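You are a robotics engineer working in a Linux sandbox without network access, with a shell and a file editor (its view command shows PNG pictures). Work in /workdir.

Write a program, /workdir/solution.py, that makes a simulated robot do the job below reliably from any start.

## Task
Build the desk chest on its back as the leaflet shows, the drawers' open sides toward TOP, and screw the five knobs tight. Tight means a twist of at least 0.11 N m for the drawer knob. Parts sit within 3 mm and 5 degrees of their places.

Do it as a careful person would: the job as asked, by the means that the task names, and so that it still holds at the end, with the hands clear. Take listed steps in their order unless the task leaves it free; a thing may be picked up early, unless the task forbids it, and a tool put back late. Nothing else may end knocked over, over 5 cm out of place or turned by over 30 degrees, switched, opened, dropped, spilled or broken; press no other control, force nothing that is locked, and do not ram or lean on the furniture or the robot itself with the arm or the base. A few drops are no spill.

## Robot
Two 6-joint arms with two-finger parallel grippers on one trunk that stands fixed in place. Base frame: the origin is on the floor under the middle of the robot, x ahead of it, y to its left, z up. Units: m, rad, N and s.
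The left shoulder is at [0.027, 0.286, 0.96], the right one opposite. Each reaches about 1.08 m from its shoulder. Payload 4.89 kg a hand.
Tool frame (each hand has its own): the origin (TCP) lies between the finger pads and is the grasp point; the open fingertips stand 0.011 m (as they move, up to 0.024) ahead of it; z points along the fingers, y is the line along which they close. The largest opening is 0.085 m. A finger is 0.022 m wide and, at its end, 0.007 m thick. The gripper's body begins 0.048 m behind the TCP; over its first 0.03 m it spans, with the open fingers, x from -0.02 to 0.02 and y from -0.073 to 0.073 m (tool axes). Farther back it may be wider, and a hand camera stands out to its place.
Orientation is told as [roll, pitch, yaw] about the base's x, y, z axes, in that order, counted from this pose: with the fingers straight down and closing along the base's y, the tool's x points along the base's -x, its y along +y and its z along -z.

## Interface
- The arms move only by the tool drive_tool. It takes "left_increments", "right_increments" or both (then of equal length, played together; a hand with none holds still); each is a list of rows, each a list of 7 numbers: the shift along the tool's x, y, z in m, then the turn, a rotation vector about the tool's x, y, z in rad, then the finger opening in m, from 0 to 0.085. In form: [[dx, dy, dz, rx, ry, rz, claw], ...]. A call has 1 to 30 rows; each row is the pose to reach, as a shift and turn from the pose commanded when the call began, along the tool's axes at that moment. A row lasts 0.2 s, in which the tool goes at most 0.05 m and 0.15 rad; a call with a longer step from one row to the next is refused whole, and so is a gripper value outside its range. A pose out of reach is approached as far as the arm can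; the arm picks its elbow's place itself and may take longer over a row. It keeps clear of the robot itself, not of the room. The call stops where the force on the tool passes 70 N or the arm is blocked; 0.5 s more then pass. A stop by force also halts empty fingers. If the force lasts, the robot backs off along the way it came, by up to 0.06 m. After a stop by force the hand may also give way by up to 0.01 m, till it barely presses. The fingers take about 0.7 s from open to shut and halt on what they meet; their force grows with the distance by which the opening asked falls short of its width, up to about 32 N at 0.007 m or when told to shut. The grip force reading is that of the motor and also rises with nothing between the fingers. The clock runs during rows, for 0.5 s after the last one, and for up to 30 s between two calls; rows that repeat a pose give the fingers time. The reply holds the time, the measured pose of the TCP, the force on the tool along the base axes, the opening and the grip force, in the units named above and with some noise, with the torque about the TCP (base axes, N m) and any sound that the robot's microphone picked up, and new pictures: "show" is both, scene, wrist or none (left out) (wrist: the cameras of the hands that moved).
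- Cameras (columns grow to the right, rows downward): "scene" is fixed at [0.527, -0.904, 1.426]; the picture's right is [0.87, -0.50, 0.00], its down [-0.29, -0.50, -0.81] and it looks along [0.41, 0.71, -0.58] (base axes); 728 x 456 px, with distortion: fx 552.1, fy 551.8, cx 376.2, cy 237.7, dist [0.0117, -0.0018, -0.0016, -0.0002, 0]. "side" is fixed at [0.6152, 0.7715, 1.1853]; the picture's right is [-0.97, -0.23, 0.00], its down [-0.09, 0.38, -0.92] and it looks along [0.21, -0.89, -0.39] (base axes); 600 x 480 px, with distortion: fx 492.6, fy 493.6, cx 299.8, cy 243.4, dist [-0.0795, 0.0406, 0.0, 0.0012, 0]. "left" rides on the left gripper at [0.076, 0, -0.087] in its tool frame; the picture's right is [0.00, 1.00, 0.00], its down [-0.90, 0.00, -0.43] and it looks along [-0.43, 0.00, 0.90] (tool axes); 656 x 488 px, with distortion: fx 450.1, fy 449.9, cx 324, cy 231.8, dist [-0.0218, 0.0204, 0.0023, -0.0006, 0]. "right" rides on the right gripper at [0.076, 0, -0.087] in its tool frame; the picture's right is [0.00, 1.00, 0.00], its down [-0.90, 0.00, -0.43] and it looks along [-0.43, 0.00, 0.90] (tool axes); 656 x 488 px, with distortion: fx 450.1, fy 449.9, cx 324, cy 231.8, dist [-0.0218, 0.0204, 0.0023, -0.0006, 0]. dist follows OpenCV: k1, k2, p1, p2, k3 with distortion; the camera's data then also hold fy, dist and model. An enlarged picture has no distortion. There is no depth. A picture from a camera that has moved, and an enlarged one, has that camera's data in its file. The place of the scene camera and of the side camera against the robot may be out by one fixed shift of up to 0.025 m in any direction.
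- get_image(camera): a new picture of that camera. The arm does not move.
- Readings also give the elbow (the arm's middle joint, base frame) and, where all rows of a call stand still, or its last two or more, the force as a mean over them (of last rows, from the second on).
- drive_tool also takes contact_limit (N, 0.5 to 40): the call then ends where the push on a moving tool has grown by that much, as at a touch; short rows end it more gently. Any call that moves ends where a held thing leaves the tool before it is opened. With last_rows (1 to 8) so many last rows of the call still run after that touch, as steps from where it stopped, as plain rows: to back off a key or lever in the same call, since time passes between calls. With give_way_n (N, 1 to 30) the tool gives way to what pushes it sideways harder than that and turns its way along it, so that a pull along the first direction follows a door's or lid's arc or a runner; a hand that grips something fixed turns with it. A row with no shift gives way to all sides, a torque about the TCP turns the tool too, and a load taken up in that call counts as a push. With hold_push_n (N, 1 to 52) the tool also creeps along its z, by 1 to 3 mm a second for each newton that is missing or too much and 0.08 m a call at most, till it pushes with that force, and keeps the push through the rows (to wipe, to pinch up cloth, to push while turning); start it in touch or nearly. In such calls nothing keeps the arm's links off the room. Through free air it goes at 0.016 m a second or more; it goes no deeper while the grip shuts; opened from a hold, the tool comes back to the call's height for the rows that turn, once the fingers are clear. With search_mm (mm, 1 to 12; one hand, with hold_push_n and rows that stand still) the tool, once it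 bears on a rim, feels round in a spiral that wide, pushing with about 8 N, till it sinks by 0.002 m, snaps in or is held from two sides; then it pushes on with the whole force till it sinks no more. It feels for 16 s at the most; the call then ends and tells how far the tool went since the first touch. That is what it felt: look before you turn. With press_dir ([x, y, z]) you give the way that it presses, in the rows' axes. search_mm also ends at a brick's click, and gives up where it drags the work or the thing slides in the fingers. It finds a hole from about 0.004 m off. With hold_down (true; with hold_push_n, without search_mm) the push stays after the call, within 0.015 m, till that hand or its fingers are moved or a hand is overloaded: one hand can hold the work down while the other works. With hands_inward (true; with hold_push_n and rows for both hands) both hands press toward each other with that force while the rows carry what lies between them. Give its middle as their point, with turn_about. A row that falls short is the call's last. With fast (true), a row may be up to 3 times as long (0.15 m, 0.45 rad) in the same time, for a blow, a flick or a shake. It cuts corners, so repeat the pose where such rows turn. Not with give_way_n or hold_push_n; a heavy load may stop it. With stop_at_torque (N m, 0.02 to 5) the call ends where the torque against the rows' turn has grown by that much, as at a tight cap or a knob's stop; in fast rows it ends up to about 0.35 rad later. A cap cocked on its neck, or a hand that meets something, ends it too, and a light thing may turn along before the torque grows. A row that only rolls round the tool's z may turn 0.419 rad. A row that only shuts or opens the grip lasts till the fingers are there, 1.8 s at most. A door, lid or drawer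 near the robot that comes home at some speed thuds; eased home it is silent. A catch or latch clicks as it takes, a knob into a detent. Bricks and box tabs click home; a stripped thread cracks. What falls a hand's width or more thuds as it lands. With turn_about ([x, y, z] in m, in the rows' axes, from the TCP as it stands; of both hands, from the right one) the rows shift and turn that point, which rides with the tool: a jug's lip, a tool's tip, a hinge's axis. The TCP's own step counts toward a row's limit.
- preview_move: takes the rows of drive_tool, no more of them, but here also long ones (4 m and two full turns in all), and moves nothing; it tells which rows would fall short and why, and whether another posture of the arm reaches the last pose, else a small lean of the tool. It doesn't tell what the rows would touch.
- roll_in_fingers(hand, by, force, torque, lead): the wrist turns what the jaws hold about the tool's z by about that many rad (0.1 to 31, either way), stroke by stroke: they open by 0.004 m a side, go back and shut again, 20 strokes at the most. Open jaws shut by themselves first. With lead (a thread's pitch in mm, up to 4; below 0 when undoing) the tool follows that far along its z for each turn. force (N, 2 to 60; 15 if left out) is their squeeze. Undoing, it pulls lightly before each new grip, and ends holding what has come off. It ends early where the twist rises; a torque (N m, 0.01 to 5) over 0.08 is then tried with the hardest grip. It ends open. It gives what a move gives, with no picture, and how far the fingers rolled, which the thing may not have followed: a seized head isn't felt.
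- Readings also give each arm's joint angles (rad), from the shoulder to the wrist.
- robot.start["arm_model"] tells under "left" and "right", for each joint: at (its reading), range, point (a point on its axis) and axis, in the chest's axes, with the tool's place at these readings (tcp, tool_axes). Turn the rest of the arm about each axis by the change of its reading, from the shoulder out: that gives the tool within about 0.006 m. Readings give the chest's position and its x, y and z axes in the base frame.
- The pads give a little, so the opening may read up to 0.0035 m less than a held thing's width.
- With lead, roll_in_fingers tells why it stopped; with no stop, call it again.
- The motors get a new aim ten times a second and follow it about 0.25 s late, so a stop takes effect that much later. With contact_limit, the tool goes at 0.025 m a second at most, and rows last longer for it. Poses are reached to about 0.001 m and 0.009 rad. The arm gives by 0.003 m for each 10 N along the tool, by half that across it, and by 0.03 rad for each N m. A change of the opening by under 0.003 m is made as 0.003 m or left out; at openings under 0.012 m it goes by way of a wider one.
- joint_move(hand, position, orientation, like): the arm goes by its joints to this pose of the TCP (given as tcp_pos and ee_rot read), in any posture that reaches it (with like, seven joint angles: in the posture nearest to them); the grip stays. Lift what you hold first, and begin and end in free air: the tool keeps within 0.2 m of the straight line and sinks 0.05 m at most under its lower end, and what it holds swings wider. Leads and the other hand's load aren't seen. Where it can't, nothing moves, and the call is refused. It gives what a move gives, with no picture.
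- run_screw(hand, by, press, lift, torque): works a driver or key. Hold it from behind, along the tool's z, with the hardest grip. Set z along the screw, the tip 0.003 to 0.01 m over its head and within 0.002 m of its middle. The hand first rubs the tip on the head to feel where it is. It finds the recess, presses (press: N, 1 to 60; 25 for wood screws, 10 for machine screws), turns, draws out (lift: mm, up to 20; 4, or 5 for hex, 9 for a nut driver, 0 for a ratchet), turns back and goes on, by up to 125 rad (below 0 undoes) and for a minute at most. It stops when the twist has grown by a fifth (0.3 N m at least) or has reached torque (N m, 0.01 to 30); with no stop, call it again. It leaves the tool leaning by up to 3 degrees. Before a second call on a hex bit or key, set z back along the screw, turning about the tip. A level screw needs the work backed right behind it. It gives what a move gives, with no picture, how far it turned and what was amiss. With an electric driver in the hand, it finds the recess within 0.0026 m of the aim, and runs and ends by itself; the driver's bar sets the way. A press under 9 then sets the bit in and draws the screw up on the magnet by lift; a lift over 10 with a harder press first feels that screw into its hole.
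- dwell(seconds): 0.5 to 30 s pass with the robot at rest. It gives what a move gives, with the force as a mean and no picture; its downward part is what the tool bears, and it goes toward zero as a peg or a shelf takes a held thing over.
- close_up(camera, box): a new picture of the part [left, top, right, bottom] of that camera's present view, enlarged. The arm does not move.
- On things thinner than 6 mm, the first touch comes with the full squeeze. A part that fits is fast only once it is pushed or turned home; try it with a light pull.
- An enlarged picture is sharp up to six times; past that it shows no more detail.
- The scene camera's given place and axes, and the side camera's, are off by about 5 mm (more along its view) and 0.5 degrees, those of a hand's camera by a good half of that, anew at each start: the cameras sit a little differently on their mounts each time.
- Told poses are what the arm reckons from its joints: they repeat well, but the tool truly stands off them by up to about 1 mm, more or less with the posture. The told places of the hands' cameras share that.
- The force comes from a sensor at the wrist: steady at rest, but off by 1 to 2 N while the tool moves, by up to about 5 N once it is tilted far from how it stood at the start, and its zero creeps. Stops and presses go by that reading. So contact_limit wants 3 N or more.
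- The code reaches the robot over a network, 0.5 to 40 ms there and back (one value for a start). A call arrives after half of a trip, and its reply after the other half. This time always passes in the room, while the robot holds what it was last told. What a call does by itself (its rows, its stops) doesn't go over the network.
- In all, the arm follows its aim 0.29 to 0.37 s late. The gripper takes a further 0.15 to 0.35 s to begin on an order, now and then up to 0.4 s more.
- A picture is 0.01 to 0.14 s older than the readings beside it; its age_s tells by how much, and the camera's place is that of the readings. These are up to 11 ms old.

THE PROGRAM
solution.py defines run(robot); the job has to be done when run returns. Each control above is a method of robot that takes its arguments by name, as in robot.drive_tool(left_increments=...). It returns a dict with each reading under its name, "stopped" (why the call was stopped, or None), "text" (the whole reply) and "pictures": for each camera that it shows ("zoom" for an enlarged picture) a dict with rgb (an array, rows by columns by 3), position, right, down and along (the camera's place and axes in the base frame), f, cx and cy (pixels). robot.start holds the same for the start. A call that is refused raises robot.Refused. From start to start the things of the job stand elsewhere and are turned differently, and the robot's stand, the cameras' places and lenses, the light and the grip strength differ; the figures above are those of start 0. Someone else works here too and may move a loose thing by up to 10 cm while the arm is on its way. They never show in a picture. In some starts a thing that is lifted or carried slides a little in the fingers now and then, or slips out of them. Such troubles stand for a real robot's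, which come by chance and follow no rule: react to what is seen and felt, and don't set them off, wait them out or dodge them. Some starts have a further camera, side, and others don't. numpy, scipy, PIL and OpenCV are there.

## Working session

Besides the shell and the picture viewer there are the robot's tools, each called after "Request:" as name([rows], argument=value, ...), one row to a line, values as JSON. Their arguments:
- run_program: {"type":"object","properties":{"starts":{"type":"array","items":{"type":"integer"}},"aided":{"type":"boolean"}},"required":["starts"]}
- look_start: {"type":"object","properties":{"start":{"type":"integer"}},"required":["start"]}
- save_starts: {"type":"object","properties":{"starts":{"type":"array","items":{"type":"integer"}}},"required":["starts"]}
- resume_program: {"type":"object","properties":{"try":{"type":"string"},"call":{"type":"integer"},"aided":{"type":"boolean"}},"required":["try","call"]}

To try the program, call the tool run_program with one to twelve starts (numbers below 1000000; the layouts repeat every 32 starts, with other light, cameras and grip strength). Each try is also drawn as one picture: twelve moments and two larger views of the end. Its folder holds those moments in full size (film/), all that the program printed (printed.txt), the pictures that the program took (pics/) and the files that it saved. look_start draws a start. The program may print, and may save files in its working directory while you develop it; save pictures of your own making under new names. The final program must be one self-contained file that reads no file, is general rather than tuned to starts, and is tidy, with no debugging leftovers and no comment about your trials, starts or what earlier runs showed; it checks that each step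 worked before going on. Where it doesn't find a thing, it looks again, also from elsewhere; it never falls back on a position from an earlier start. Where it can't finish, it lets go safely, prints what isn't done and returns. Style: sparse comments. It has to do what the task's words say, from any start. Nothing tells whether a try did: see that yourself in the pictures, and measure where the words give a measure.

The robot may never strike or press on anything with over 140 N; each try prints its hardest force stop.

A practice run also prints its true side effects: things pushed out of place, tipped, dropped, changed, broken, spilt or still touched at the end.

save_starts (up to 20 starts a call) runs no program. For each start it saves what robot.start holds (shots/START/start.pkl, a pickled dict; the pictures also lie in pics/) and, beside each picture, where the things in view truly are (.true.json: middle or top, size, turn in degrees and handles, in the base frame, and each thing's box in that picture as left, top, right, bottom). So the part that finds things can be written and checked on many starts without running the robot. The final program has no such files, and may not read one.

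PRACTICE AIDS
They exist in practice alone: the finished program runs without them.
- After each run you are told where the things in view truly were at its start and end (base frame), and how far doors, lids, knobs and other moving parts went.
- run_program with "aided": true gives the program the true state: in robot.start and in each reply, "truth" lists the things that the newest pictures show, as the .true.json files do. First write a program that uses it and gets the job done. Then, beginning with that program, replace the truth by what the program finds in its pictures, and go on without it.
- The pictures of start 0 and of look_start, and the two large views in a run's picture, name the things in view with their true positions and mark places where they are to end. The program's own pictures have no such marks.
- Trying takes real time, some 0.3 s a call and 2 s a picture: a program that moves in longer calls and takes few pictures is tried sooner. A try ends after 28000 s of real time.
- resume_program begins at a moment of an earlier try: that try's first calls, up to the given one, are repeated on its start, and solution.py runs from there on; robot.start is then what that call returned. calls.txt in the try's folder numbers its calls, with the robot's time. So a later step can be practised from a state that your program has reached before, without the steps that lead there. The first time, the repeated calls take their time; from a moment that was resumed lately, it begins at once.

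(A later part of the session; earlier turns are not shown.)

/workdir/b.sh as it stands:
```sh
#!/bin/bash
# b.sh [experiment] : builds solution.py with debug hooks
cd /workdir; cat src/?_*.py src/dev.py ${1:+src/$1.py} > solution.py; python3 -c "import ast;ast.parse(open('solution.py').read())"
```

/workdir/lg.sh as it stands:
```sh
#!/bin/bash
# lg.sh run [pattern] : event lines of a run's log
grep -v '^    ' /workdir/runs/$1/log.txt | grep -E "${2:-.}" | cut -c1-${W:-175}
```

Request:
resume_program(try="047_start66", call=277, aided=true)

```text
start 66: the program ran to its end; ended at 638 s after 81 calls; force stops 0; side effects: none; picture: runs/049_start66/film.png
truly, at the start (base frame, m): chest side middle [0.739, 0.37, 0.789], turned 90.0 degrees; chest side middle [0.739, 0.315, 0.789], turned -90.0 degrees; chest top middle [0.91, 0.27, 0.787], turned -90.0 degrees; chest shelf middle [0.96, 0.27, 0.787], turned -90.0 degrees; chest floor middle [0.86, 0.27, 0.787], turned -90.0 degrees; drawer divider middle [0.785, 0.26, 0.786], turned -90.0 degrees; drawer divider middle [0.785, 0.208, 0.786], turned -90.0 degrees; drawer divider middle [0.785, 0.156, 0.786], turned -90.0 degrees; chest foot middle [0.69, 0.245, 0.787], turned -90.0 degrees; chest foot middle [0.69, 0.175, 0.787], turned -90.0 degrees; small drawer middle [1.027, -0.236, 0.787], turned -10.0 degrees; small drawer middle [1.047, -0.357, 0.787], turned 55.0 degrees; small drawer middle [0.718, -0.327, 0.787], turned -80.0 degrees; wide drawer middle [0.996, -0.523, 0.787], turned 45.0 degrees; wide drawer middle [0.877, -0.307, 0.787], turned -97.0 degrees; drawer knob middle [0.64, -0.094, 0.751], turned -127.0 degrees
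truly, at the end (base frame, m): chest side middle [0.85, 0.074, 0.79], turned 90.0 degrees; chest side middle [0.849, -0.174, 0.79], turned -90.0 degrees; chest top middle [0.91, 0.27, 0.787], turned -90.0 degrees; chest shelf middle [0.96, 0.27, 0.787], turned -90.0 degrees; chest floor middle [0.86, 0.27, 0.787], turned -90.0 degrees; drawer divider middle [0.785, 0.26, 0.786], turned -90.0 degrees; drawer divider middle [0.785, 0.208, 0.786], turned -90.0 degrees; drawer divider middle [0.785, 0.156, 0.786], turned -90.0 degrees; chest foot middle [0.69, 0.245, 0.787], turned -90.0 degrees; chest foot middle [0.69, 0.175, 0.787], turned -90.0 degrees; small drawer middle [1.027, -0.236, 0.787], turned -10.0 degrees; small drawer middle [1.047, -0.357, 0.787], turned 55.0 degrees; small drawer middle [0.718, -0.327, 0.787], turned -80.0 degrees; wide drawer middle [0.996, -0.523, 0.787], turned 45.0 degrees; wide drawer middle [0.877, -0.307, 0.787], turned -97.0 degrees; drawer knob middle [0.8, -0.289, 0.751], turned -141.0 degrees
Trouble: a side is no longer where it was
CRASH RuntimeError('enough 18')
```

```bash
cd /workdir; for r in 048_start74 049_start66; do echo == $r; W=150 ./lg.sh $r 'ADV|PLAN|LANE|TROUBLE|home|CRASH' | head -20; done
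```

```text
== 048_start74
ADVANCE call 1 open 16
PLAN shelf T[-0.2271  0.5127  0.0063][ 1.57 -0.05 -0.05]  5.10 r w12 tip[-40   0   8] tilt1.57 -> shelf
 check 009_home_r shelf seated s0.68 vis0.50 d[-0.8 -0.4  0.6][-7 -1  2] truth[ 0 -1 -1] y90.0 t180
CRASH Traceback (most recent call last):
== 049_start66
ADVANCE call 1 open 19
PLAN side T[-0.2279 -0.0777  0.0067][-1.56 -0.23  0.23]  7.86 l w14 tip[-35   0   0] tilt1.57 -> T[-0.175   0.      0.0795][-1.21  1.21  1.21]
PLAN side T[-0.2279 -0.0777  0.0067][-1.56 -0.23  0.23]  8.06 l w14 tip[-35   0   9] tilt1.57 -> T[-0.175   0.      0.0795][-1.21  1.21  1.21]
ADVANCE call 20 open 19
PLAN side T[-0.1736 -0.0015  0.0808][-1.21  1.2   1.22]  2.32 r w14 tip[13  0  9] tilt1.05 -> left side
TROUBLE a side is no longer where it was
ADVANCE call 50 open 19
PLAN side T[-0.1741 -0.0001  0.0808][-1.21  1.21  1.2 ]  2.36 r w14 tip[-3  0  0] tilt0.92 -> left side
 check 028_home_r side seated s0.66 vis0.47 d[ 1.5  0.2 -0.4][8 2 3] truth[-1  1 -1] y90.0 t180
CRASH Traceback (most recent call last):
```

```bash
cd /workdir && ./b.sh x3 && rm -rf tmp/src_1000 && cp -r src tmp/src_1000; du -sh runs; df -h . | tail -1
```

```text
9.5G	runs
/dev/vda        252G   11G   71G  14% /
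```

Request:
run_program(starts=[96,97,98,99,100,101,102,103,104,105,108,110], aided=true)

```text
start 96: the program ran to its end; ended at 4145 s after 2001 calls; force stops 0; side effects: none; picture: runs/050_start96/film.png
truly, at the start (base frame, m): chest side middle [0.79, 0.32, 0.789], turned 90.0 degrees; chest side middle [0.789, 0.265, 0.789], turned -90.0 degrees; chest top middle [0.96, 0.22, 0.787], turned -90.0 degrees; chest shelf middle [1.01, 0.22, 0.787], turned -90.0 degrees; chest floor middle [0.91, 0.22, 0.787], turned -90.0 degrees; drawer divider middle [0.835, 0.21, 0.786], turned -90.0 degrees; drawer divider middle [0.835, 0.158, 0.786], turned -90.0 degrees; drawer divider middle [0.835, 0.106, 0.786], turned -90.0 degrees; chest foot middle [0.74, 0.195, 0.787], turned -90.0 degrees; chest foot middle [0.74, 0.125, 0.787], turned -90.0 degrees; small drawer middle [1.075, -0.25, 0.787], turned -55.0 degrees; small drawer middle [0.794, -0.46, 0.787], turned 157.0 degrees; small drawer middle [0.903, -0.335, 0.787], turned -67.0 degrees; wide drawer middle [1.073, -0.386, 0.787], turned -89.0 degrees; wide drawer middle [0.961, -0.44, 0.787], turned -156.0 degrees; drawer knob middle [0.785, -0.311, 0.751], turned 155.0 degrees
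truly, at the end (base frame, m): chest side middle [0.899, 0.023, 0.79], turned 90.0 degrees; chest side middle [0.898, -0.224, 0.79], turned -90.0 degrees; chest top middle [0.831, -0.1, 0.792], turned -90.0 degrees; chest shelf middle [0.895, -0.1, 0.792], turned -90.0 degrees; chest floor middle [0.957, -0.1, 0.792], turned -90.0 degrees; drawer divider middle [0.926, -0.1, 0.792], turned -90.0 degrees; drawer divider middle [0.863, -0.06, 0.792], turned -90.0 degrees; drawer divider middle [0.863, -0.141, 0.792], turned -90.0 degrees; chest foot middle [0.987, 0.023, 0.792], turned -89.0 degrees; chest foot middle [0.986, -0.224, 0.792], turned -90.0 degrees; small drawer middle [0.863, -0.019, 0.797], turned -91.0 degrees; small drawer middle [0.863, -0.181, 0.797], turned -91.0 degrees; small drawer middle [0.863, -0.1, 0.797], turned -91.0 degrees; wide drawer middle [0.926, -0.161, 0.797], turned -91.0 degrees; wide drawer middle [0.926, -0.04, 0.797], turned -91.0 degrees; drawer knob middle [0.863, -0.019, 0.847], turned 178.0 degrees
Trouble: the left side does not go in
Trouble: the left side does not go in
Trouble: the left side does not go in
Trouble: the left side does not go in
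Trouble: the left side does not go in
Trouble: the left side does not go in
Trouble: the left side does not go in
The chest is built and its knobs are tight.

start 97: the program ran to its end; ended at 2221 s after 1089 calls; force stops 0; side effects: none; picture: runs/050_start97/film.png
truly, at the start (base frame, m): chest side middle [0.74, 0.32, 0.789], turned 90.0 degrees; chest side middle [0.739, 0.265, 0.789], turned -90.0 degrees; chest top middle [0.91, 0.22, 0.787], turned -90.0 degrees; chest shelf middle [0.96, 0.22, 0.787], turned -90.0 degrees; chest floor middle [0.86, 0.22, 0.787], turned -90.0 degrees; drawer divider middle [0.785, 0.21, 0.786], turned -90.0 degrees; drawer divider middle [0.785, 0.158, 0.786], turned -90.0 degrees; drawer divider middle [0.785, 0.106, 0.786], turned -90.0 degrees; chest foot middle [0.69, 0.195, 0.787], turned -90.0 degrees; chest foot middle [0.69, 0.125, 0.787], turned -90.0 degrees; small drawer middle [0.693, -0.071, 0.787], turned 165.0 degrees; small drawer middle [0.651, -0.452, 0.787], turned -63.0 degrees; small drawer middle [0.858, -0.516, 0.787], turned 99.0 degrees; wide drawer middle [0.92, -0.416, 0.787], turned 11.0 degrees; wide drawer middle [1.018, -0.566, 0.787], turned 165.0 degrees; drawer knob middle [0.71, -0.202, 0.751], turned -125.0 degrees
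truly, at the end (base frame, m): chest side middle [0.849, 0.024, 0.79], turned 90.0 degrees; chest side middle [0.849, -0.223, 0.79], turned -90.0 degrees; chest top middle [0.781, -0.1, 0.792], turned -90.0 degrees; chest shelf middle [0.845, -0.1, 0.792], turned -90.0 degrees; chest floor middle [0.908, -0.1, 0.792], turned -90.0 degrees; drawer divider middle [0.876, -0.1, 0.792], turned -90.0 degrees; drawer divider middle [0.813, -0.059, 0.792], turned -91.0 degrees; drawer divider middle [0.813, -0.14, 0.792], turned -91.0 degrees; chest foot middle [0.937, 0.024, 0.792], turned -90.0 degrees; chest foot middle [0.936, -0.224, 0.792], turned -90.0 degrees; small drawer middle [0.813, -0.019, 0.797], turned -91.0 degrees; small drawer middle [0.813, -0.1, 0.797], turned -91.0 degrees; small drawer middle [0.813, -0.181, 0.797], turned -91.0 degrees; wide drawer middle [0.876, -0.161, 0.797], turned -91.0 degrees; wide drawer middle [0.876, -0.04, 0.797], turned -91.0 degrees; drawer knob middle [0.876, -0.04, 0.847], turned -98.0 degrees
Trouble: a knob slipped out of the fingers
Trouble: a knob does not find its stud
The chest is built and its knobs are tight.

start 98: the program ran to its end; ended at 1928 s after 913 calls; force stops 0; side effects: none; picture: runs/050_start98/film.png
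truly, at the start (base frame, m): chest side middle [0.74, 0.37, 0.789], turned 90.0 degrees; chest side middle [0.739, 0.315, 0.789], turned -90.0 degrees; chest top middle [0.91, 0.27, 0.787], turned -90.0 degrees; chest shelf middle [0.96, 0.27, 0.787], turned -90.0 degrees; chest floor middle [0.86, 0.27, 0.787], turned -90.0 degrees; drawer divider middle [0.785, 0.26, 0.786], turned -90.0 degrees; drawer divider middle [0.785, 0.208, 0.786], turned -90.0 degrees; drawer divider middle [0.785, 0.156, 0.786], turned -90.0 degrees; chest foot middle [0.69, 0.245, 0.787], turned -90.0 degrees; chest foot middle [0.69, 0.175, 0.787], turned -90.0 degrees; small drawer middle [1.027, -0.236, 0.787], turned -10.0 degrees; small drawer middle [1.047, -0.357, 0.787], turned 55.0 degrees; small drawer middle [0.718, -0.328, 0.787], turned -80.0 degrees; wide drawer middle [0.996, -0.524, 0.787], turned 45.0 degrees; wide drawer middle [0.877, -0.308, 0.787], turned -97.0 degrees; drawer knob middle [0.64, -0.094, 0.751], turned -127.0 degrees
truly, at the end (base frame, m): chest side middle [0.849, 0.073, 0.79], turned 90.0 degrees; chest side middle [0.848, -0.174, 0.79], turned -90.0 degrees; chest top middle [0.781, -0.05, 0.792], turned -90.0 degrees; chest shelf middle [0.845, -0.051, 0.792], turned -90.0 degrees; chest floor middle [0.908, -0.051, 0.792], turned -90.0 degrees; drawer divider middle [0.876, -0.051, 0.792], turned -90.0 degrees; drawer divider middle [0.813, -0.01, 0.792], turned -91.0 degrees; drawer divider middle [0.812, -0.091, 0.792], turned -91.0 degrees; chest foot middle [0.936, 0.073, 0.792], turned -88.0 degrees; chest foot middle [0.935, -0.174, 0.792], turned -90.0 degrees; small drawer middle [0.813, -0.05, 0.797], turned -91.0 degrees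; small drawer middle [0.813, -0.131, 0.797], turned -92.0 degrees; small drawer middle [0.813, 0.03, 0.797], turned -91.0 degrees; wide drawer middle [0.876, -0.111, 0.797], turned -91.0 degrees; wide drawer middle [0.876, 0.01, 0.797], turned -91.0 degrees; drawer knob middle [0.876, -0.111, 0.847], turned -123.0 degrees
The chest is built and its knobs are tight.

start 99: the program ran to its end; ended at 1997 s after 940 calls; force stops 0; side effects: none; picture: runs/050_start99/film.png
truly, at the start (base frame, m): chest side middle [0.74, 0.37, 0.789], turned 90.0 degrees; chest side middle [0.739, 0.315, 0.789], turned -90.0 degrees; chest top middle [0.91, 0.27, 0.787], turned -90.0 degrees; chest shelf middle [0.96, 0.27, 0.787], turned -90.0 degrees; chest floor middle [0.86, 0.27, 0.787], turned -90.0 degrees; drawer divider middle [0.785, 0.26, 0.786], turned -90.0 degrees; drawer divider middle [0.785, 0.208, 0.786], turned -90.0 degrees; drawer divider middle [0.785, 0.156, 0.786], turned -90.0 degrees; chest foot middle [0.69, 0.245, 0.787], turned -90.0 degrees; chest foot middle [0.69, 0.175, 0.787], turned -90.0 degrees; small drawer middle [1.055, -0.276, 0.787], turned -30.0 degrees; small drawer middle [0.683, -0.185, 0.787], turned -32.0 degrees; small drawer middle [0.746, -0.351, 0.787], turned 91.0 degrees; wide drawer middle [0.891, -0.299, 0.787], turned -16.0 degrees; wide drawer middle [0.778, -0.437, 0.787], turned -172.0 degrees; drawer knob middle [0.768, -0.238, 0.751], turned -70.0 degrees
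truly, at the end (base frame, m): chest side middle [0.849, 0.073, 0.79], turned 90.0 degrees; chest side middle [0.848, -0.174, 0.79], turned -90.0 degrees; chest top middle [0.781, -0.05, 0.792], turned -90.0 degrees; chest shelf middle [0.845, -0.05, 0.792], turned -90.0 degrees; chest floor middle [0.908, -0.05, 0.792], turned -90.0 degrees; drawer divider middle [0.876, -0.05, 0.792], turned -90.0 degrees; drawer divider middle [0.813, -0.009, 0.792], turned -91.0 degrees; drawer divider middle [0.813, -0.09, 0.792], turned -91.0 degrees; chest foot middle [0.936, 0.073, 0.792], turned -90.0 degrees; chest foot middle [0.935, -0.174, 0.792], turned -90.0 degrees; small drawer middle [0.813, -0.131, 0.797], turned -92.0 degrees; small drawer middle [0.813, 0.031, 0.797], turned -91.0 degrees; small drawer middle [0.813, -0.05, 0.797], turned -92.0 degrees; wide drawer middle [0.876, -0.11, 0.797], turned -91.0 degrees; wide drawer middle [0.876, 0.011, 0.797], turned -90.0 degrees; drawer knob middle [0.876, -0.11, 0.847], turned -76.0 degrees
Trouble: a small drawer is no longer where it was
The chest is built and its knobs are tight.

start 100: the program ran to its end; ended at 1974 s after 943 calls; force stops 0; side effects: none; picture: runs/050_start100/film.png
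truly, at the start (base frame, m): chest side middle [0.79, 0.32, 0.789], turned 90.0 degrees; chest side middle [0.789, 0.265, 0.789], turned -90.0 degrees; chest top middle [0.96, 0.22, 0.787], turned -90.0 degrees; chest shelf middle [1.01, 0.22, 0.787], turned -90.0 degrees; chest floor middle [0.91, 0.22, 0.787], turned -90.0 degrees; drawer divider middle [0.835, 0.21, 0.786], turned -90.0 degrees; drawer divider middle [0.835, 0.158, 0.786], turned -90.0 degrees; drawer divider middle [0.835, 0.106, 0.786], turned -90.0 degrees; chest foot middle [0.74, 0.195, 0.787], turned -90.0 degrees; chest foot middle [0.74, 0.125, 0.787], turned -90.0 degrees; small drawer middle [0.737, -0.28, 0.787], turned -163.0 degrees; small drawer middle [0.719, -0.545, 0.787], turned -21.0 degrees; small drawer middle [0.905, -0.402, 0.787], turned 88.0 degrees; wide drawer middle [1.131, -0.428, 0.787], turned 27.0 degrees; wide drawer middle [0.887, -0.576, 0.787], turned -61.0 degrees; drawer knob middle [0.915, -0.313, 0.751], turned -33.0 degrees
truly, at the end (base frame, m): chest side middle [0.9, 0.023, 0.79], turned 90.0 degrees; chest side middle [0.898, -0.224, 0.79], turned -90.0 degrees; chest top middle [0.831, -0.1, 0.792], turned -90.0 degrees; chest shelf middle [0.895, -0.1, 0.792], turned -90.0 degrees; chest floor middle [0.958, -0.1, 0.792], turned -90.0 degrees; drawer divider middle [0.926, -0.1, 0.792], turned -90.0 degrees; drawer divider middle [0.863, -0.06, 0.792], turned -91.0 degrees; drawer divider middle [0.863, -0.14, 0.792], turned -91.0 degrees; chest foot middle [0.986, 0.023, 0.792], turned -91.0 degrees; chest foot middle [0.986, -0.224, 0.792], turned -91.0 degrees; small drawer middle [0.863, -0.019, 0.797], turned -91.0 degrees; small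 drawer middle [0.863, -0.181, 0.797], turned -92.0 degrees; small drawer middle [0.863, -0.1, 0.797], turned -91.0 degrees; wide drawer middle [0.926, -0.162, 0.797], turned -91.0 degrees; wide drawer middle [0.927, -0.04, 0.797], turned -91.0 degrees; drawer knob middle [0.926, -0.162, 0.847], turned -17.0 degrees
The chest is built and its knobs are tight.

start 101: the program ran to its end; ended at 2337 s after 1258 calls; force stops 0; side effects: none; picture: runs/050_start101/film.png
truly, at the start (base frame, m): chest side middle [0.79, 0.37, 0.789], turned 90.0 degrees; chest side middle [0.789, 0.315, 0.789], turned -90.0 degrees; chest top middle [0.96, 0.27, 0.787], turned -90.0 degrees; chest shelf middle [1.01, 0.27, 0.787], turned -90.0 degrees; chest floor middle [0.91, 0.27, 0.787], turned -90.0 degrees; drawer divider middle [0.835, 0.26, 0.786], turned -90.0 degrees; drawer divider middle [0.835, 0.208, 0.786], turned -90.0 degrees; drawer divider middle [0.835, 0.156, 0.786], turned -90.0 degrees; chest foot middle [0.74, 0.245, 0.787], turned -90.0 degrees; chest foot middle [0.74, 0.175, 0.787], turned -90.0 degrees; small drawer middle [0.787, -0.391, 0.787], turned -109.0 degrees; small drawer middle [0.886, -0.292, 0.787], turned 127.0 degrees; small drawer middle [0.721, -0.239, 0.787], turned 94.0 degrees; wide drawer middle [1.062, -0.293, 0.787], turned -96.0 degrees; wide drawer middle [1.127, -0.492, 0.787], turned -180.0 degrees; drawer knob middle [0.714, -0.547, 0.751], turned 76.0 degrees
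truly, at the end (base frame, m): chest side middle [0.899, 0.073, 0.79], turned 90.0 degrees; chest side middle [0.898, -0.174, 0.79], turned -90.0 degrees; chest top middle [0.831, -0.051, 0.792], turned -90.0 degrees; chest shelf middle [0.895, -0.051, 0.792], turned -90.0 degrees; chest floor middle [0.958, -0.05, 0.792], turned -90.0 degrees; drawer divider middle [0.926, -0.051, 0.792], turned -90.0 degrees; drawer divider middle [0.863, -0.01, 0.792], turned -91.0 degrees; drawer divider middle [0.863, -0.091, 0.792], turned -91.0 degrees; chest foot middle [0.987, 0.073, 0.792], turned -90.0 degrees; chest foot middle [0.986, -0.174, 0.792], turned -90.0 degrees; small drawer middle [0.863, -0.132, 0.797], turned -92.0 degrees; small drawer middle [0.863, 0.03, 0.797], turned -91.0 degrees; small drawer middle [0.863, -0.051, 0.797], turned -92.0 degrees; wide drawer middle [0.926, -0.112, 0.797], turned -91.0 degrees; wide drawer middle [0.926, 0.01, 0.797], turned -91.0 degrees; drawer knob middle [0.863, -0.132, 0.847], turned 117.0 degrees
The chest is built and its knobs are tight.

start 102: the program ran to its end; ended at 2038 s after 940 calls; force stops 0; side effects: none; picture: runs/050_start102/film.png
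truly, at the start (base frame, m): chest side middle [0.74, 0.42, 0.789], turned 90.0 degrees; chest side middle [0.739, 0.365, 0.789], turned -90.0 degrees; chest top middle [0.91, 0.32, 0.787], turned -90.0 degrees; chest shelf middle [0.96, 0.32, 0.787], turned -90.0 degrees; chest floor middle [0.86, 0.32, 0.787], turned -90.0 degrees; drawer divider middle [0.785, 0.31, 0.786], turned -90.0 degrees; drawer divider middle [0.785, 0.258, 0.786], turned -90.0 degrees; drawer divider middle [0.785, 0.206, 0.786], turned -90.0 degrees; chest foot middle [0.69, 0.295, 0.787], turned -90.0 degrees; chest foot middle [0.69, 0.225, 0.787], turned -90.0 degrees; small drawer middle [0.678, -0.018, 0.787], turned -74.0 degrees; small drawer middle [0.926, -0.513, 0.787], turned -70.0 degrees; small drawer middle [0.785, -0.491, 0.787], turned -45.0 degrees; wide drawer middle [0.731, -0.238, 0.787], turned -24.0 degrees; wide drawer middle [0.926, -0.304, 0.787], turned 125.0 degrees; drawer knob middle [0.827, -0.231, 0.751], turned -13.0 degrees
truly, at the end (base frame, m): chest side middle [0.849, 0.124, 0.79], turned 90.0 degrees; chest side middle [0.849, -0.123, 0.79], turned -90.0 degrees; chest top middle [0.781, 0.001, 0.792], turned -90.0 degrees; chest shelf middle [0.845, 0.001, 0.792], turned -90.0 degrees; chest floor middle [0.908, 0.001, 0.792], turned -90.0 degrees; drawer divider middle [0.876, 0.001, 0.792], turned -90.0 degrees; drawer divider middle [0.813, 0.042, 0.792], turned -90.0 degrees; drawer divider middle [0.813, -0.039, 0.792], turned -90.0 degrees; chest foot middle [0.936, 0.124, 0.792], turned -90.0 degrees; chest foot middle [0.936, -0.123, 0.792], turned -90.0 degrees; small drawer middle [0.813, 0.082, 0.797], turned -91.0 degrees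; small drawer middle [0.813, -0.08, 0.797], turned -91.0 degrees; small drawer middle [0.813, 0.001, 0.797], turned -91.0 degrees; wide drawer middle [0.877, 0.062, 0.797], turned -91.0 degrees; wide drawer middle [0.876, -0.06, 0.797], turned -90.0 degrees; drawer knob middle [0.813, 0.082, 0.847], turned 16.0 degrees
The chest is built and its knobs are tight.

start 103: the program ran to its end; ended at 1842 s after 869 calls; force stops 0; side effects: none; picture: runs/050_start103/film.png
truly, at the start (base frame, m): chest side middle [0.74, 0.37, 0.789], turned 90.0 degrees; chest side middle [0.739, 0.315, 0.789], turned -90.0 degrees; chest top middle [0.91, 0.27, 0.787], turned -90.0 degrees; chest shelf middle [0.96, 0.27, 0.787], turned -90.0 degrees; chest floor middle [0.86, 0.27, 0.787], turned -90.0 degrees; drawer divider middle [0.785, 0.26, 0.786], turned -90.0 degrees; drawer divider middle [0.785, 0.208, 0.786], turned -90.0 degrees; drawer divider middle [0.785, 0.156, 0.786], turned -90.0 degrees; chest foot middle [0.69, 0.245, 0.787], turned -90.0 degrees; chest foot middle [0.69, 0.175, 0.787], turned -90.0 degrees; small drawer middle [1.019, -0.145, 0.787], turned -86.0 degrees; small drawer middle [0.742, -0.41, 0.787], turned -163.0 degrees; small drawer middle [0.83, -0.512, 0.787], turned -73.0 degrees; wide drawer middle [0.912, -0.29, 0.787], turned 156.0 degrees; wide drawer middle [1.039, -0.443, 0.787], turned 18.0 degrees; drawer knob middle [0.684, -0.001, 0.751], turned -88.0 degrees
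truly, at the end (base frame, m): chest side middle [0.849, 0.073, 0.79], turned 90.0 degrees; chest side middle [0.849, -0.174, 0.79], turned -90.0 degrees; chest top middle [0.781, -0.051, 0.792], turned -90.0 degrees; chest shelf middle [0.844, -0.051, 0.792], turned -90.0 degrees; chest floor middle [0.907, -0.051, 0.792], turned -90.0 degrees; drawer divider middle [0.876, -0.051, 0.792], turned -90.0 degrees; drawer divider middle [0.813, -0.01, 0.792], turned -90.0 degrees; drawer divider middle [0.812, -0.091, 0.792], turned -91.0 degrees; chest foot middle [0.937, 0.073, 0.792], turned -90.0 degrees; chest foot middle [0.935, -0.174, 0.792], turned -90.0 degrees; small drawer middle [0.813, 0.031, 0.797], turned -91.0 degrees; small drawer middle [0.813, -0.051, 0.797], turned -91.0 degrees; small drawer middle [0.813, -0.132, 0.797], turned -91.0 degrees; wide drawer middle [0.876, 0.01, 0.797], turned -90.0 degrees; wide drawer middle [0.876, -0.111, 0.797], turned -90.0 degrees; drawer knob middle [0.876, 0.01, 0.847], turned -89.0 degrees
The chest is built and its knobs are tight.

start 104: the program ran to its end; ended at 1845 s after 876 calls; force stops 0; side effects: none; picture: runs/050_start104/film.png
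truly, at the start (base frame, m): chest side middle [0.739, 0.32, 0.789], turned 90.0 degrees; chest side middle [0.739, 0.265, 0.789], turned -90.0 degrees; chest top middle [0.91, 0.22, 0.787], turned -90.0 degrees; chest shelf middle [0.96, 0.22, 0.787], turned -90.0 degrees; chest floor middle [0.86, 0.22, 0.787], turned -90.0 degrees; drawer divider middle [0.785, 0.21, 0.786], turned -90.0 degrees; drawer divider middle [0.785, 0.158, 0.786], turned -90.0 degrees; drawer divider middle [0.785, 0.106, 0.786], turned -90.0 degrees; chest foot middle [0.69, 0.195, 0.787], turned -90.0 degrees; chest foot middle [0.69, 0.125, 0.787], turned -90.0 degrees; small drawer middle [1.013, -0.58, 0.787], turned -56.0 degrees; small drawer middle [0.692, -0.423, 0.787], turned 25.0 degrees; small drawer middle [0.801, -0.639, 0.787], turned -92.0 degrees; wide drawer middle [0.996, -0.308, 0.787], turned -177.0 degrees; wide drawer middle [1.12, -0.371, 0.787], turned -57.0 degrees; drawer knob middle [0.931, -0.366, 0.751], turned -86.0 degrees
truly, at the end (base frame, m): chest side middle [0.849, 0.023, 0.79], turned 90.0 degrees; chest side middle [0.848, -0.224, 0.79], turned -90.0 degrees; chest top middle [0.781, -0.1, 0.792], turned -90.0 degrees; chest shelf middle [0.845, -0.1, 0.792], turned -90.0 degrees; chest floor middle [0.908, -0.1, 0.792], turned -90.0 degrees; drawer divider middle [0.876, -0.1, 0.792], turned -90.0 degrees; drawer divider middle [0.813, -0.06, 0.792], turned -90.0 degrees; drawer divider middle [0.813, -0.141, 0.792], turned -91.0 degrees; chest foot middle [0.936, 0.023, 0.792], turned -90.0 degrees; chest foot middle [0.935, -0.224, 0.792], turned -89.0 degrees; small drawer middle [0.813, -0.101, 0.797], turned -91.0 degrees; small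 drawer middle [0.813, -0.019, 0.797], turned -91.0 degrees; small drawer middle [0.813, -0.181, 0.797], turned -92.0 degrees; wide drawer middle [0.876, -0.039, 0.797], turned -91.0 degrees; wide drawer middle [0.876, -0.161, 0.797], turned -91.0 degrees; drawer knob middle [0.876, -0.161, 0.847], turned -61.0 degrees
The chest is built and its knobs are tight.

start 105: the program ran to its end; ended at 1923 s after 902 calls; force stops 0; side effects: none; picture: runs/050_start105/film.png
truly, at the start (base frame, m): chest side middle [0.74, 0.47, 0.789], turned 90.0 degrees; chest side middle [0.739, 0.415, 0.789], turned -90.0 degrees; chest top middle [0.91, 0.37, 0.787], turned -90.0 degrees; chest shelf middle [0.96, 0.37, 0.787], turned -90.0 degrees; chest floor middle [0.86, 0.37, 0.787], turned -90.0 degrees; drawer divider middle [0.785, 0.36, 0.786], turned -90.0 degrees; drawer divider middle [0.785, 0.308, 0.786], turned -90.0 degrees; drawer divider middle [0.785, 0.256, 0.786], turned -90.0 degrees; chest foot middle [0.69, 0.345, 0.787], turned -90.0 degrees; chest foot middle [0.69, 0.275, 0.787], turned -90.0 degrees; small drawer middle [0.696, -0.26, 0.787], turned 66.0 degrees; small drawer middle [0.801, -0.199, 0.787], turned 155.0 degrees; small drawer middle [0.809, -0.475, 0.787], turned -118.0 degrees; wide drawer middle [1.065, -0.126, 0.787], turned 96.0 degrees; wide drawer middle [0.993, -0.331, 0.787], turned 157.0 degrees; drawer knob middle [0.719, -0.356, 0.751], turned 122.0 degrees
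truly, at the end (base frame, m): chest side middle [0.849, 0.173, 0.79], turned 90.0 degrees; chest side middle [0.848, -0.074, 0.79], turned -90.0 degrees; chest top middle [0.781, 0.049, 0.792], turned -90.0 degrees; chest shelf middle [0.845, 0.049, 0.792], turned -90.0 degrees; chest floor middle [0.908, 0.049, 0.792], turned -90.0 degrees; drawer divider middle [0.876, 0.049, 0.792], turned -90.0 degrees; drawer divider middle [0.813, 0.089, 0.792], turned -91.0 degrees; drawer divider middle [0.813, 0.009, 0.792], turned -90.0 degrees; chest foot middle [0.937, 0.173, 0.792], turned -90.0 degrees; chest foot middle [0.935, -0.075, 0.792], turned -91.0 degrees; small drawer middle [0.813, 0.049, 0.797], turned -91.0 degrees; small drawer middle [0.813, 0.13, 0.797], turned -91.0 degrees; small drawer middle [0.812, -0.032, 0.797], turned -92.0 degrees; wide drawer middle [0.875, -0.012, 0.797], turned -90.0 degrees; wide drawer middle [0.876, 0.11, 0.797], turned -91.0 degrees; drawer knob middle [0.812, -0.032, 0.847], turned 158.0 degrees
Trouble: a wide drawer is no longer where it was
The chest is built and its knobs are tight.

start 108: the program ran to its end; ended at 1977 s after 937 calls; force stops 0; side effects: none; picture: runs/050_start108/film.png
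truly, at the start (base frame, m): chest side middle [0.74, 0.37, 0.789], turned 90.0 degrees; chest side middle [0.739, 0.315, 0.789], turned -90.0 degrees; chest top middle [0.91, 0.27, 0.787], turned -90.0 degrees; chest shelf middle [0.96, 0.27, 0.787], turned -90.0 degrees; chest floor middle [0.86, 0.27, 0.787], turned -90.0 degrees; drawer divider middle [0.785, 0.26, 0.786], turned -90.0 degrees; drawer divider middle [0.785, 0.208, 0.786], turned -90.0 degrees; drawer divider middle [0.785, 0.156, 0.786], turned -90.0 degrees; chest foot middle [0.69, 0.245, 0.787], turned -90.0 degrees; chest foot middle [0.69, 0.175, 0.787], turned -90.0 degrees; small drawer middle [0.682, -0.163, 0.787], turned 160.0 degrees; small drawer middle [0.859, -0.322, 0.787], turned -25.0 degrees; small drawer middle [0.826, -0.481, 0.787], turned 55.0 degrees; wide drawer middle [1.0, -0.278, 0.787], turned 91.0 degrees; wide drawer middle [1.01, -0.452, 0.787], turned -129.0 degrees; drawer knob middle [0.696, -0.09, 0.751], turned -8.0 degrees
truly, at the end (base frame, m): chest side middle [0.849, 0.073, 0.79], turned 90.0 degrees; chest side middle [0.849, -0.174, 0.79], turned -90.0 degrees; chest top middle [0.781, -0.05, 0.792], turned -90.0 degrees; chest shelf middle [0.845, -0.05, 0.792], turned -90.0 degrees; chest floor middle [0.908, -0.05, 0.792], turned -90.0 degrees; drawer divider middle [0.876, -0.05, 0.792], turned -90.0 degrees; drawer divider middle [0.813, -0.01, 0.792], turned -90.0 degrees; drawer divider middle [0.813, -0.09, 0.792], turned -91.0 degrees; chest foot middle [0.936, 0.073, 0.792], turned -90.0 degrees; chest foot middle [0.935, -0.173, 0.792], turned -90.0 degrees; small drawer middle [0.813, 0.031, 0.797], turned -91.0 degrees; small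 drawer middle [0.813, -0.05, 0.797], turned -91.0 degrees; small drawer middle [0.813, -0.131, 0.797], turned -91.0 degrees; wide drawer middle [0.876, 0.01, 0.797], turned -91.0 degrees; wide drawer middle [0.876, -0.111, 0.797], turned -91.0 degrees; drawer knob middle [0.813, 0.031, 0.847], turned -164.0 degrees
Trouble: a knob slipped out of the fingers
The chest is built and its knobs are tight.

start 110: the program ran to its end; ended at 2370 s after 1204 calls; force stops 0; side effects: none; picture: runs/050_start110/film.png
truly, at the start (base frame, m): chest side middle [0.74, 0.32, 0.789], turned 90.0 degrees; chest side middle [0.739, 0.265, 0.789], turned -90.0 degrees; chest top middle [0.91, 0.22, 0.787], turned -90.0 degrees; chest shelf middle [0.96, 0.22, 0.787], turned -90.0 degrees; chest floor middle [0.86, 0.22, 0.787], turned -90.0 degrees; drawer divider middle [0.785, 0.21, 0.786], turned -90.0 degrees; drawer divider middle [0.785, 0.158, 0.786], turned -90.0 degrees; drawer divider middle [0.785, 0.106, 0.786], turned -90.0 degrees; chest foot middle [0.69, 0.195, 0.787], turned -90.0 degrees; chest foot middle [0.69, 0.125, 0.787], turned -90.0 degrees; small drawer middle [1.012, -0.107, 0.787], turned 29.0 degrees; small drawer middle [0.724, -0.577, 0.787], turned -86.0 degrees; small drawer middle [0.932, -0.651, 0.787], turned -126.0 degrees; wide drawer middle [0.953, -0.366, 0.787], turned -64.0 degrees; wide drawer middle [0.999, -0.505, 0.787], turned -111.0 degrees; drawer knob middle [0.687, -0.178, 0.751], turned -21.0 degrees
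truly, at the end (base frame, m): chest side middle [0.85, 0.023, 0.79], turned 90.0 degrees; chest side middle [0.848, -0.224, 0.79], turned -90.0 degrees; chest top middle [0.781, -0.1, 0.792], turned -90.0 degrees; chest shelf middle [0.845, -0.101, 0.792], turned -90.0 degrees; chest floor middle [0.908, -0.101, 0.792], turned -90.0 degrees; drawer divider middle [0.877, -0.101, 0.792], turned -91.0 degrees; drawer divider middle [0.813, -0.06, 0.792], turned -91.0 degrees; drawer divider middle [0.813, -0.141, 0.792], turned -91.0 degrees; chest foot middle [0.937, 0.023, 0.792], turned -91.0 degrees; chest foot middle [0.936, -0.225, 0.792], turned -90.0 degrees; small drawer middle [0.813, -0.1, 0.797], turned -92.0 degrees; small drawer middle [0.814, -0.019, 0.797], turned -92.0 degrees; small drawer middle [0.813, -0.181, 0.797], turned -92.0 degrees; wide drawer middle [0.876, -0.162, 0.797], turned -91.0 degrees; wide drawer middle [0.877, -0.04, 0.797], turned -91.0 degrees; drawer knob middle [0.877, -0.04, 0.847], turned -4.0 degrees
The chest is built and its knobs are tight.
```

```bash
cd /workdir; for d in runs/050_start*; do echo -n "$d fails:$(grep -c 'enter failed' $d/log.txt) regF:$(grep -c 'regard [0-9]* False' $d/log.txt) press:$(grep -c PRESS $d/log.txt) | "; grep ' screw' $d/log.txt | awk '{printf "%s ", $3}'; echo; done; W=140 ./lg.sh 050_start96 'ADV|PLAN|TROUBLE|regard|enter|last' | sed -n '7,22p'
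```

```text
runs/050_start100 fails:0 regF:2 press:0 | 169s 146s 162s 131s 130s 
runs/050_start101 fails:0 regF:3 press:0 | 575s 158s 158s 131s 130s 
runs/050_start102 fails:8 regF:3 press:0 | 131s 131s 155s 132s 132s 
runs/050_start103 fails:0 regF:2 press:0 | 153s 131s 130s 130s 131s 
runs/050_start104 fails:0 regF:0 press:0 | 146s 132s 131s 131s 129s 
runs/050_start105 fails:0 regF:2 press:0 | 131s 154s 135s 131s 129s 
runs/050_start108 fails:0 regF:2 press:0 | 162s 132s 130s 130s 132s 
runs/050_start110 fails:11 regF:7 press:0 | 148s 357s 129s 131s 131s 
runs/050_start96 fails:91 regF:17 press:0 | 165s 143s 126s 129s 131s 
runs/050_start97 fails:0 regF:8 press:0 | 148s 131s 138s 134s 128s 
runs/050_start98 fails:1 regF:8 press:1 | 155s 131s 129s 130s 132s 
runs/050_start99 fails:5 regF:3 press:0 | 154s 130s 130s 135s 126s 
PLAN side T[-0.1104  0.4199  0.0493][0.01 0.   3.14]  0.86 l w14 tip[-3  0 -9] tilt0.13 -> left side
 last look d[-0.1 -0.1  0. ][ 0  0 -2]
 regard 37 False s0.47/0.54 d[ 1.3 -0.1  3.2][0 7 0] TAKEN truth[-1  1 -5] y90.0 t180
 enter failed
 regard 39 True s0.51/0.51 d[-0.2 -0.2 -0.8][0 1 0]  truth[-1  1 -5] y90.0 t180
 enter failed
 regard 41 True s0.49/0.49 d[-0.1  0.1 -0.4][0 2 0]  truth[-1  1 -5] y90.0 t180
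 enter failed
 regard 43 True s0.51/0.51 d[ 0.8 -0.2 -0.3][  0 -35   0] TAKEN truth[-1  0 -7] y90.0 t178
 enter failed
 regard 45 True s0.48/0.50 d[ 0.4  0.1 -1.7][0 8 0] TAKEN truth[-1  0 -5] y90.0 t179
 enter failed
 regard 47 True s0.48/0.49 d[-0.2 -0.1 -0.3][0 7 0]  truth[-1  0 -5] y90.0 t179
 enter failed
 regard 49 True s0.50/0.50 d[-0.2  0.1 -0.2][0 4 0]  truth[-1  0 -5] y90.0 t179
 enter failed
```

```bash
cd /workdir && n=$(grep -n 'regard 37' runs/050_start96/log.txt | cut -d: -f1); sed -n "$((n-6)),$((n+9))p" runs/050_start96/log.txt | cut -c1-215; grep -n 'regard' runs/050_start96/log.txt | sed -n '1,3p;16,17p;30,31p' | cut -c1-130; sed -n '/^class Scene/,/^    def search/p' src/c_vision.py | head -120
```

```text
43: regard 28 True s0.52/0.52 d[-0.6 -0.2  0.3][ 0  8 -1]  truth[ 0 -1  0] y-90.0 t0
49: regard 30 True s0.51/0.53 d[-0.5 -0.2  0.6][0 9 0]  truth[-1 -1  0] y-90.0 t0
71: regard 37 False s0.47/0.54 d[ 1.3 -0.1  3.2][0 7 0] TAKEN truth[-1  1 -5] y90.0 t180
189: regard 63 True s0.51/0.53 d[-0.  -0.1 -1.6][0 6 0] TAKEN truth[-1  1 -5] y90.0 t179
193: regard 65 True s0.40/0.40 d[ 0.3 -0.   2.1][ 0 10  0]  truth[-1  0 -4] y90.0 t179
337: regard 101 True s0.49/0.49 d[ 0.6 -0.  -1.1][0 2 0]  truth[ 0  0 -5] y90.0 t179
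346: regard 103 True s0.53/0.53 d[ 0.9  0.3 -0.1][ 1 -6  1]  truth[-1  0 -5] y90.0 t180
class Scene:
    """Finds shapes in several views."""

    def __init__(self, views, known):
        self.sights = [Sight(view, known) for view in views]
        self.solids = FIXTURES[:-1] + [box for shape, T in known for box in shape.boxes(T)]
        self.flats = FIXTURES[-1:] + [Box(T, shape.body.half + 0.012) for shape, T in known if shape is LEAFLET]

    def tally(self, edges, poses, maps="tight"):
        """For each pose, how much of the edges lies on edges in the pictures, and how much of them shows."""
        total, count = np.zeros((2,) + poses.shape[:-2])
        for sight in self.sights:
            pixels, along, seen = sight.trace(edges, poses)
            weights = seen * np.minimum(norm(along, axis=-1), 1) / len(edges) / len(self.sights)
            total += np.sum(sight.lookup(getattr(sight, maps), pixels, direction_bin(along)) * weights, -1) / 255
            count += weights.sum(-1)
        return total, count

    def match(self, edges, poses, maps="tight"):
        total, count = self.tally(edges, poses, maps)
        return total / (count + 0.04)

    def tinted(self, shape, T):
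        """The share of the shape's surface that has the right colour, for the worst of its colours."""
        shares = []
        for tint, points in shape.skin.items():
            right = [True, True]
            for sight in self.sights:
                pixels, _, seen = sight.trace(points, T)
                rgb = sample(sight.view.rgb, pixels[seen])
                right.extend(tint(*sight.view.hues(rgb[rgb[:, 0] < 245])))
            shares.append(np.mean(right))
        return min(shares)

    def score(self, shape, T):
        return self.match(shape.edges, T) * min(1, 0.4 + 0.75 * self.tinted(shape, T))

    def best(self, edges, poses, count, maps="loose"):
        scores = np.concatenate([self.match(edges, part, maps) for part in np.array_split(poses, len(poses) // 2000 + 1)])
        return poses[np.argsort(-scores)[:count]]

    def refine(self, shape, T, freedom=(0.004,) * 3 + (0.05,) * 3, axes=np.eye(4), slacks=(5, 4, 3, 2, 1.5, 1.5)):
        """Draws the pose onto the nearest edges. The freedom is that of shifts and turns in axes fixed to the shape."""
        moved = np.zeros(6)
        for slack in slacks:
            offsets, rows, pivot = np.arange(-slack - 1, slack + 1.1, 0.5), [], T @ axes
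            for sight in self.sights:
                view = sight.view
                pixels, along, seen = sight.trace(shape.edges, T)
                if not seen.any():
                    continue
                points, pixels, along = carry(T, shape.edges[seen, 0]), pixels[seen], along[seen]
                across = unit(along[:, ::-1] * (1, -1))
                spots = pixels[:, None] + offsets[:, None] * across[:, None]
                spots[..., 1] += direction_bin(along)[:, None] * view.size[1]
                profile = sample(view.contrast.reshape(-1, view.size[0]), spots) / 255
                left, here, right = profile[:, :-4], profile[:, 2:-2], profile[:, 4:]
                merit = here * (here >= profile[:, 1:-3]) * (here > profile[:, 3:-1]) * np.exp(-0.5 * (offsets[2:-2] / slack) ** 2)
                at = np.arange(len(points)), merit.argmax(1)
                miss = offsets[2:-2][at[1]] + np.clip((right - left)[at] / (4 * here - 2 * left - 2 * right + 1e-6)[at], -0.5, 0.5)
                pull = vectors(*(across * view.focal).T, -np.sum(across * (pixels - view.middle), 1))
                pull = pull @ view.pose[:3, :3].T / ((points - view.eye) @ view.pose[:3, 2])[:, None] @ pivot[:3, :3]
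                rows.append(np.c_[pull, np.cross(carry(inv(pivot), points), pull), miss, merit[at] ** 2])
            if not rows:
                break
            slopes, misses, merits = np.split(np.concatenate(rows), [6, 7], 1)
            stiffness, step = 4 / np.square(np.maximum(freedom, 1e-6)), np.zeros((6, 1))
            for width in (2, 0.7, 0.4, 0.3):
                weighted = slopes * merits / (1 + ((misses - slopes @ step) / (width * slack)) ** 2) ** 2
                step = np.linalg.solve(weighted.T @ slopes + np.diag(stiffness), weighted.T @ misses - (stiffness * moved)[:, None])
            moved += step[:, 0]
            T = pivot @ frame(*step.reshape(2, 3)) @ inv(axes)
        return T

    def lines(self, centre, reach, count):
        """Straight edges in space, near the centre, on which the views agree."""
        sides = []
        for sight in self.sights:
            ends = sight.view.segments
            middles, bins = ends.mean(1), direction_bin(ends[:, 1] - ends[:, 0])
            rays = unit(sight.view.rays(ends))
            near = norm(np.cross(centre - sight.view.eye, unit(rays.sum(1))), axis=1) < reach + 0.05
            keep = near & (sight.lookup(sight.taken, middles, bins) == 0) & (sight.lookup(sight.depth, middles / 2) > 0)
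            sides.append((sight.view.eye, rays[keep], unit(np.cross(rays[keep, 0], rays[keep, 1]))))
        found = [np.zeros((0, 2, 3))]
        for (eye, rays, planes), (other_eye, other_rays, other_planes) in itertools.permutations(sides, 2):
            lengths = (other_planes @ (other_eye - eye)) / (rays @ other_planes.T + 1e-9)
            ends = np.swapaxes(eye + lengths[..., None] * rays[:, :, None], 1, 2)
            inside = (norm(ends.mean(2) - centre, axis=-1) < reach) & (ends[..., 2].min(-1) > -0.004)
            mine, theirs = np.nonzero(inside & (abs(planes @ other_planes.T) < 0.97) & (ends[..., 2].max(-1) < 0.22))
            ends = ends[mine, theirs]
            aim, span = unit(ends.mean(1) - other_eye), other_rays[theirs]
            found.append(ends[np.sum((aim - span[:, 0]) * (aim - span[:, 1]), 1) < 0])
        ends = np.concatenate(found)
        points = ends[:, :1] + np.linspace(0.1, 0.9, 6)[:, None] * (ends[:, 1:] - ends[:, :1])
        free = clearance(points[:, ::5, None], 0, self.solids + FIXTURES[-1:], 0.005).max(1) > 0.004
        ends, points, support = ends[free], points[free], np.zeros(free.sum())
        for sight in self.sights:
            pixels = sight.view.project(points)
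            seen = sight.in_front(pixels, (points - sight.view.eye) @ sight.view.pose[:3, 2])
            values = sight.lookup(sight.tight, pixels, direction_bin(pixels[:, -1] - pixels[:, 0])[:, None]) / 255
            support += np.mean((np.minimum(values, 0.6) - 0.2) * seen, 1)
        lengths = norm(ends[:, 1] - ends[:, 0], axis=1)
        worth, lines = (support - 0.7) * np.sqrt(lengths) * (lengths < 0.26), []
        while len(lines) < count and len(worth) and worth.max() > 0:
            lines.append(ends[worth.argmax()])
            worth[np.minimum(*(norm(ends - line, axis=-1).max(1) for line in (lines[-1], lines[-1][::-1]))) < 0.008] = 0
        return lines

    def fits(self, shape, poses):
        """Whether the shape would be clear of what is known, and be neither a slot of the rack nor a drawing."""
        proud = clearance(place(poses)[..., None, :], shape.body.half.min(), self.flats, 0.001) > -0.004
        return proud & (clearance(carry(poses, shape.core), 0, self.solids, 0.001) > -0.002)

    def box_poses(self, shape, lines):
        """Poses of the shape's body with a corner at the end of a line and an edge along it."""
        poses, spin = [np.zeros((0, 4, 4))], frame(turn=np.arange(0, 2 * PI, 0.06)[:, None] * X)
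        for a, b in lines + [line[::-1] for line in lines]:
            along = unit(b - a)
            side = unit(np.cross(along, Z if abs(along[2]) < 0.9 else X))bash: 71
1338
1345: arithmetic syntax error in expression (error token is "1338
1345")
```

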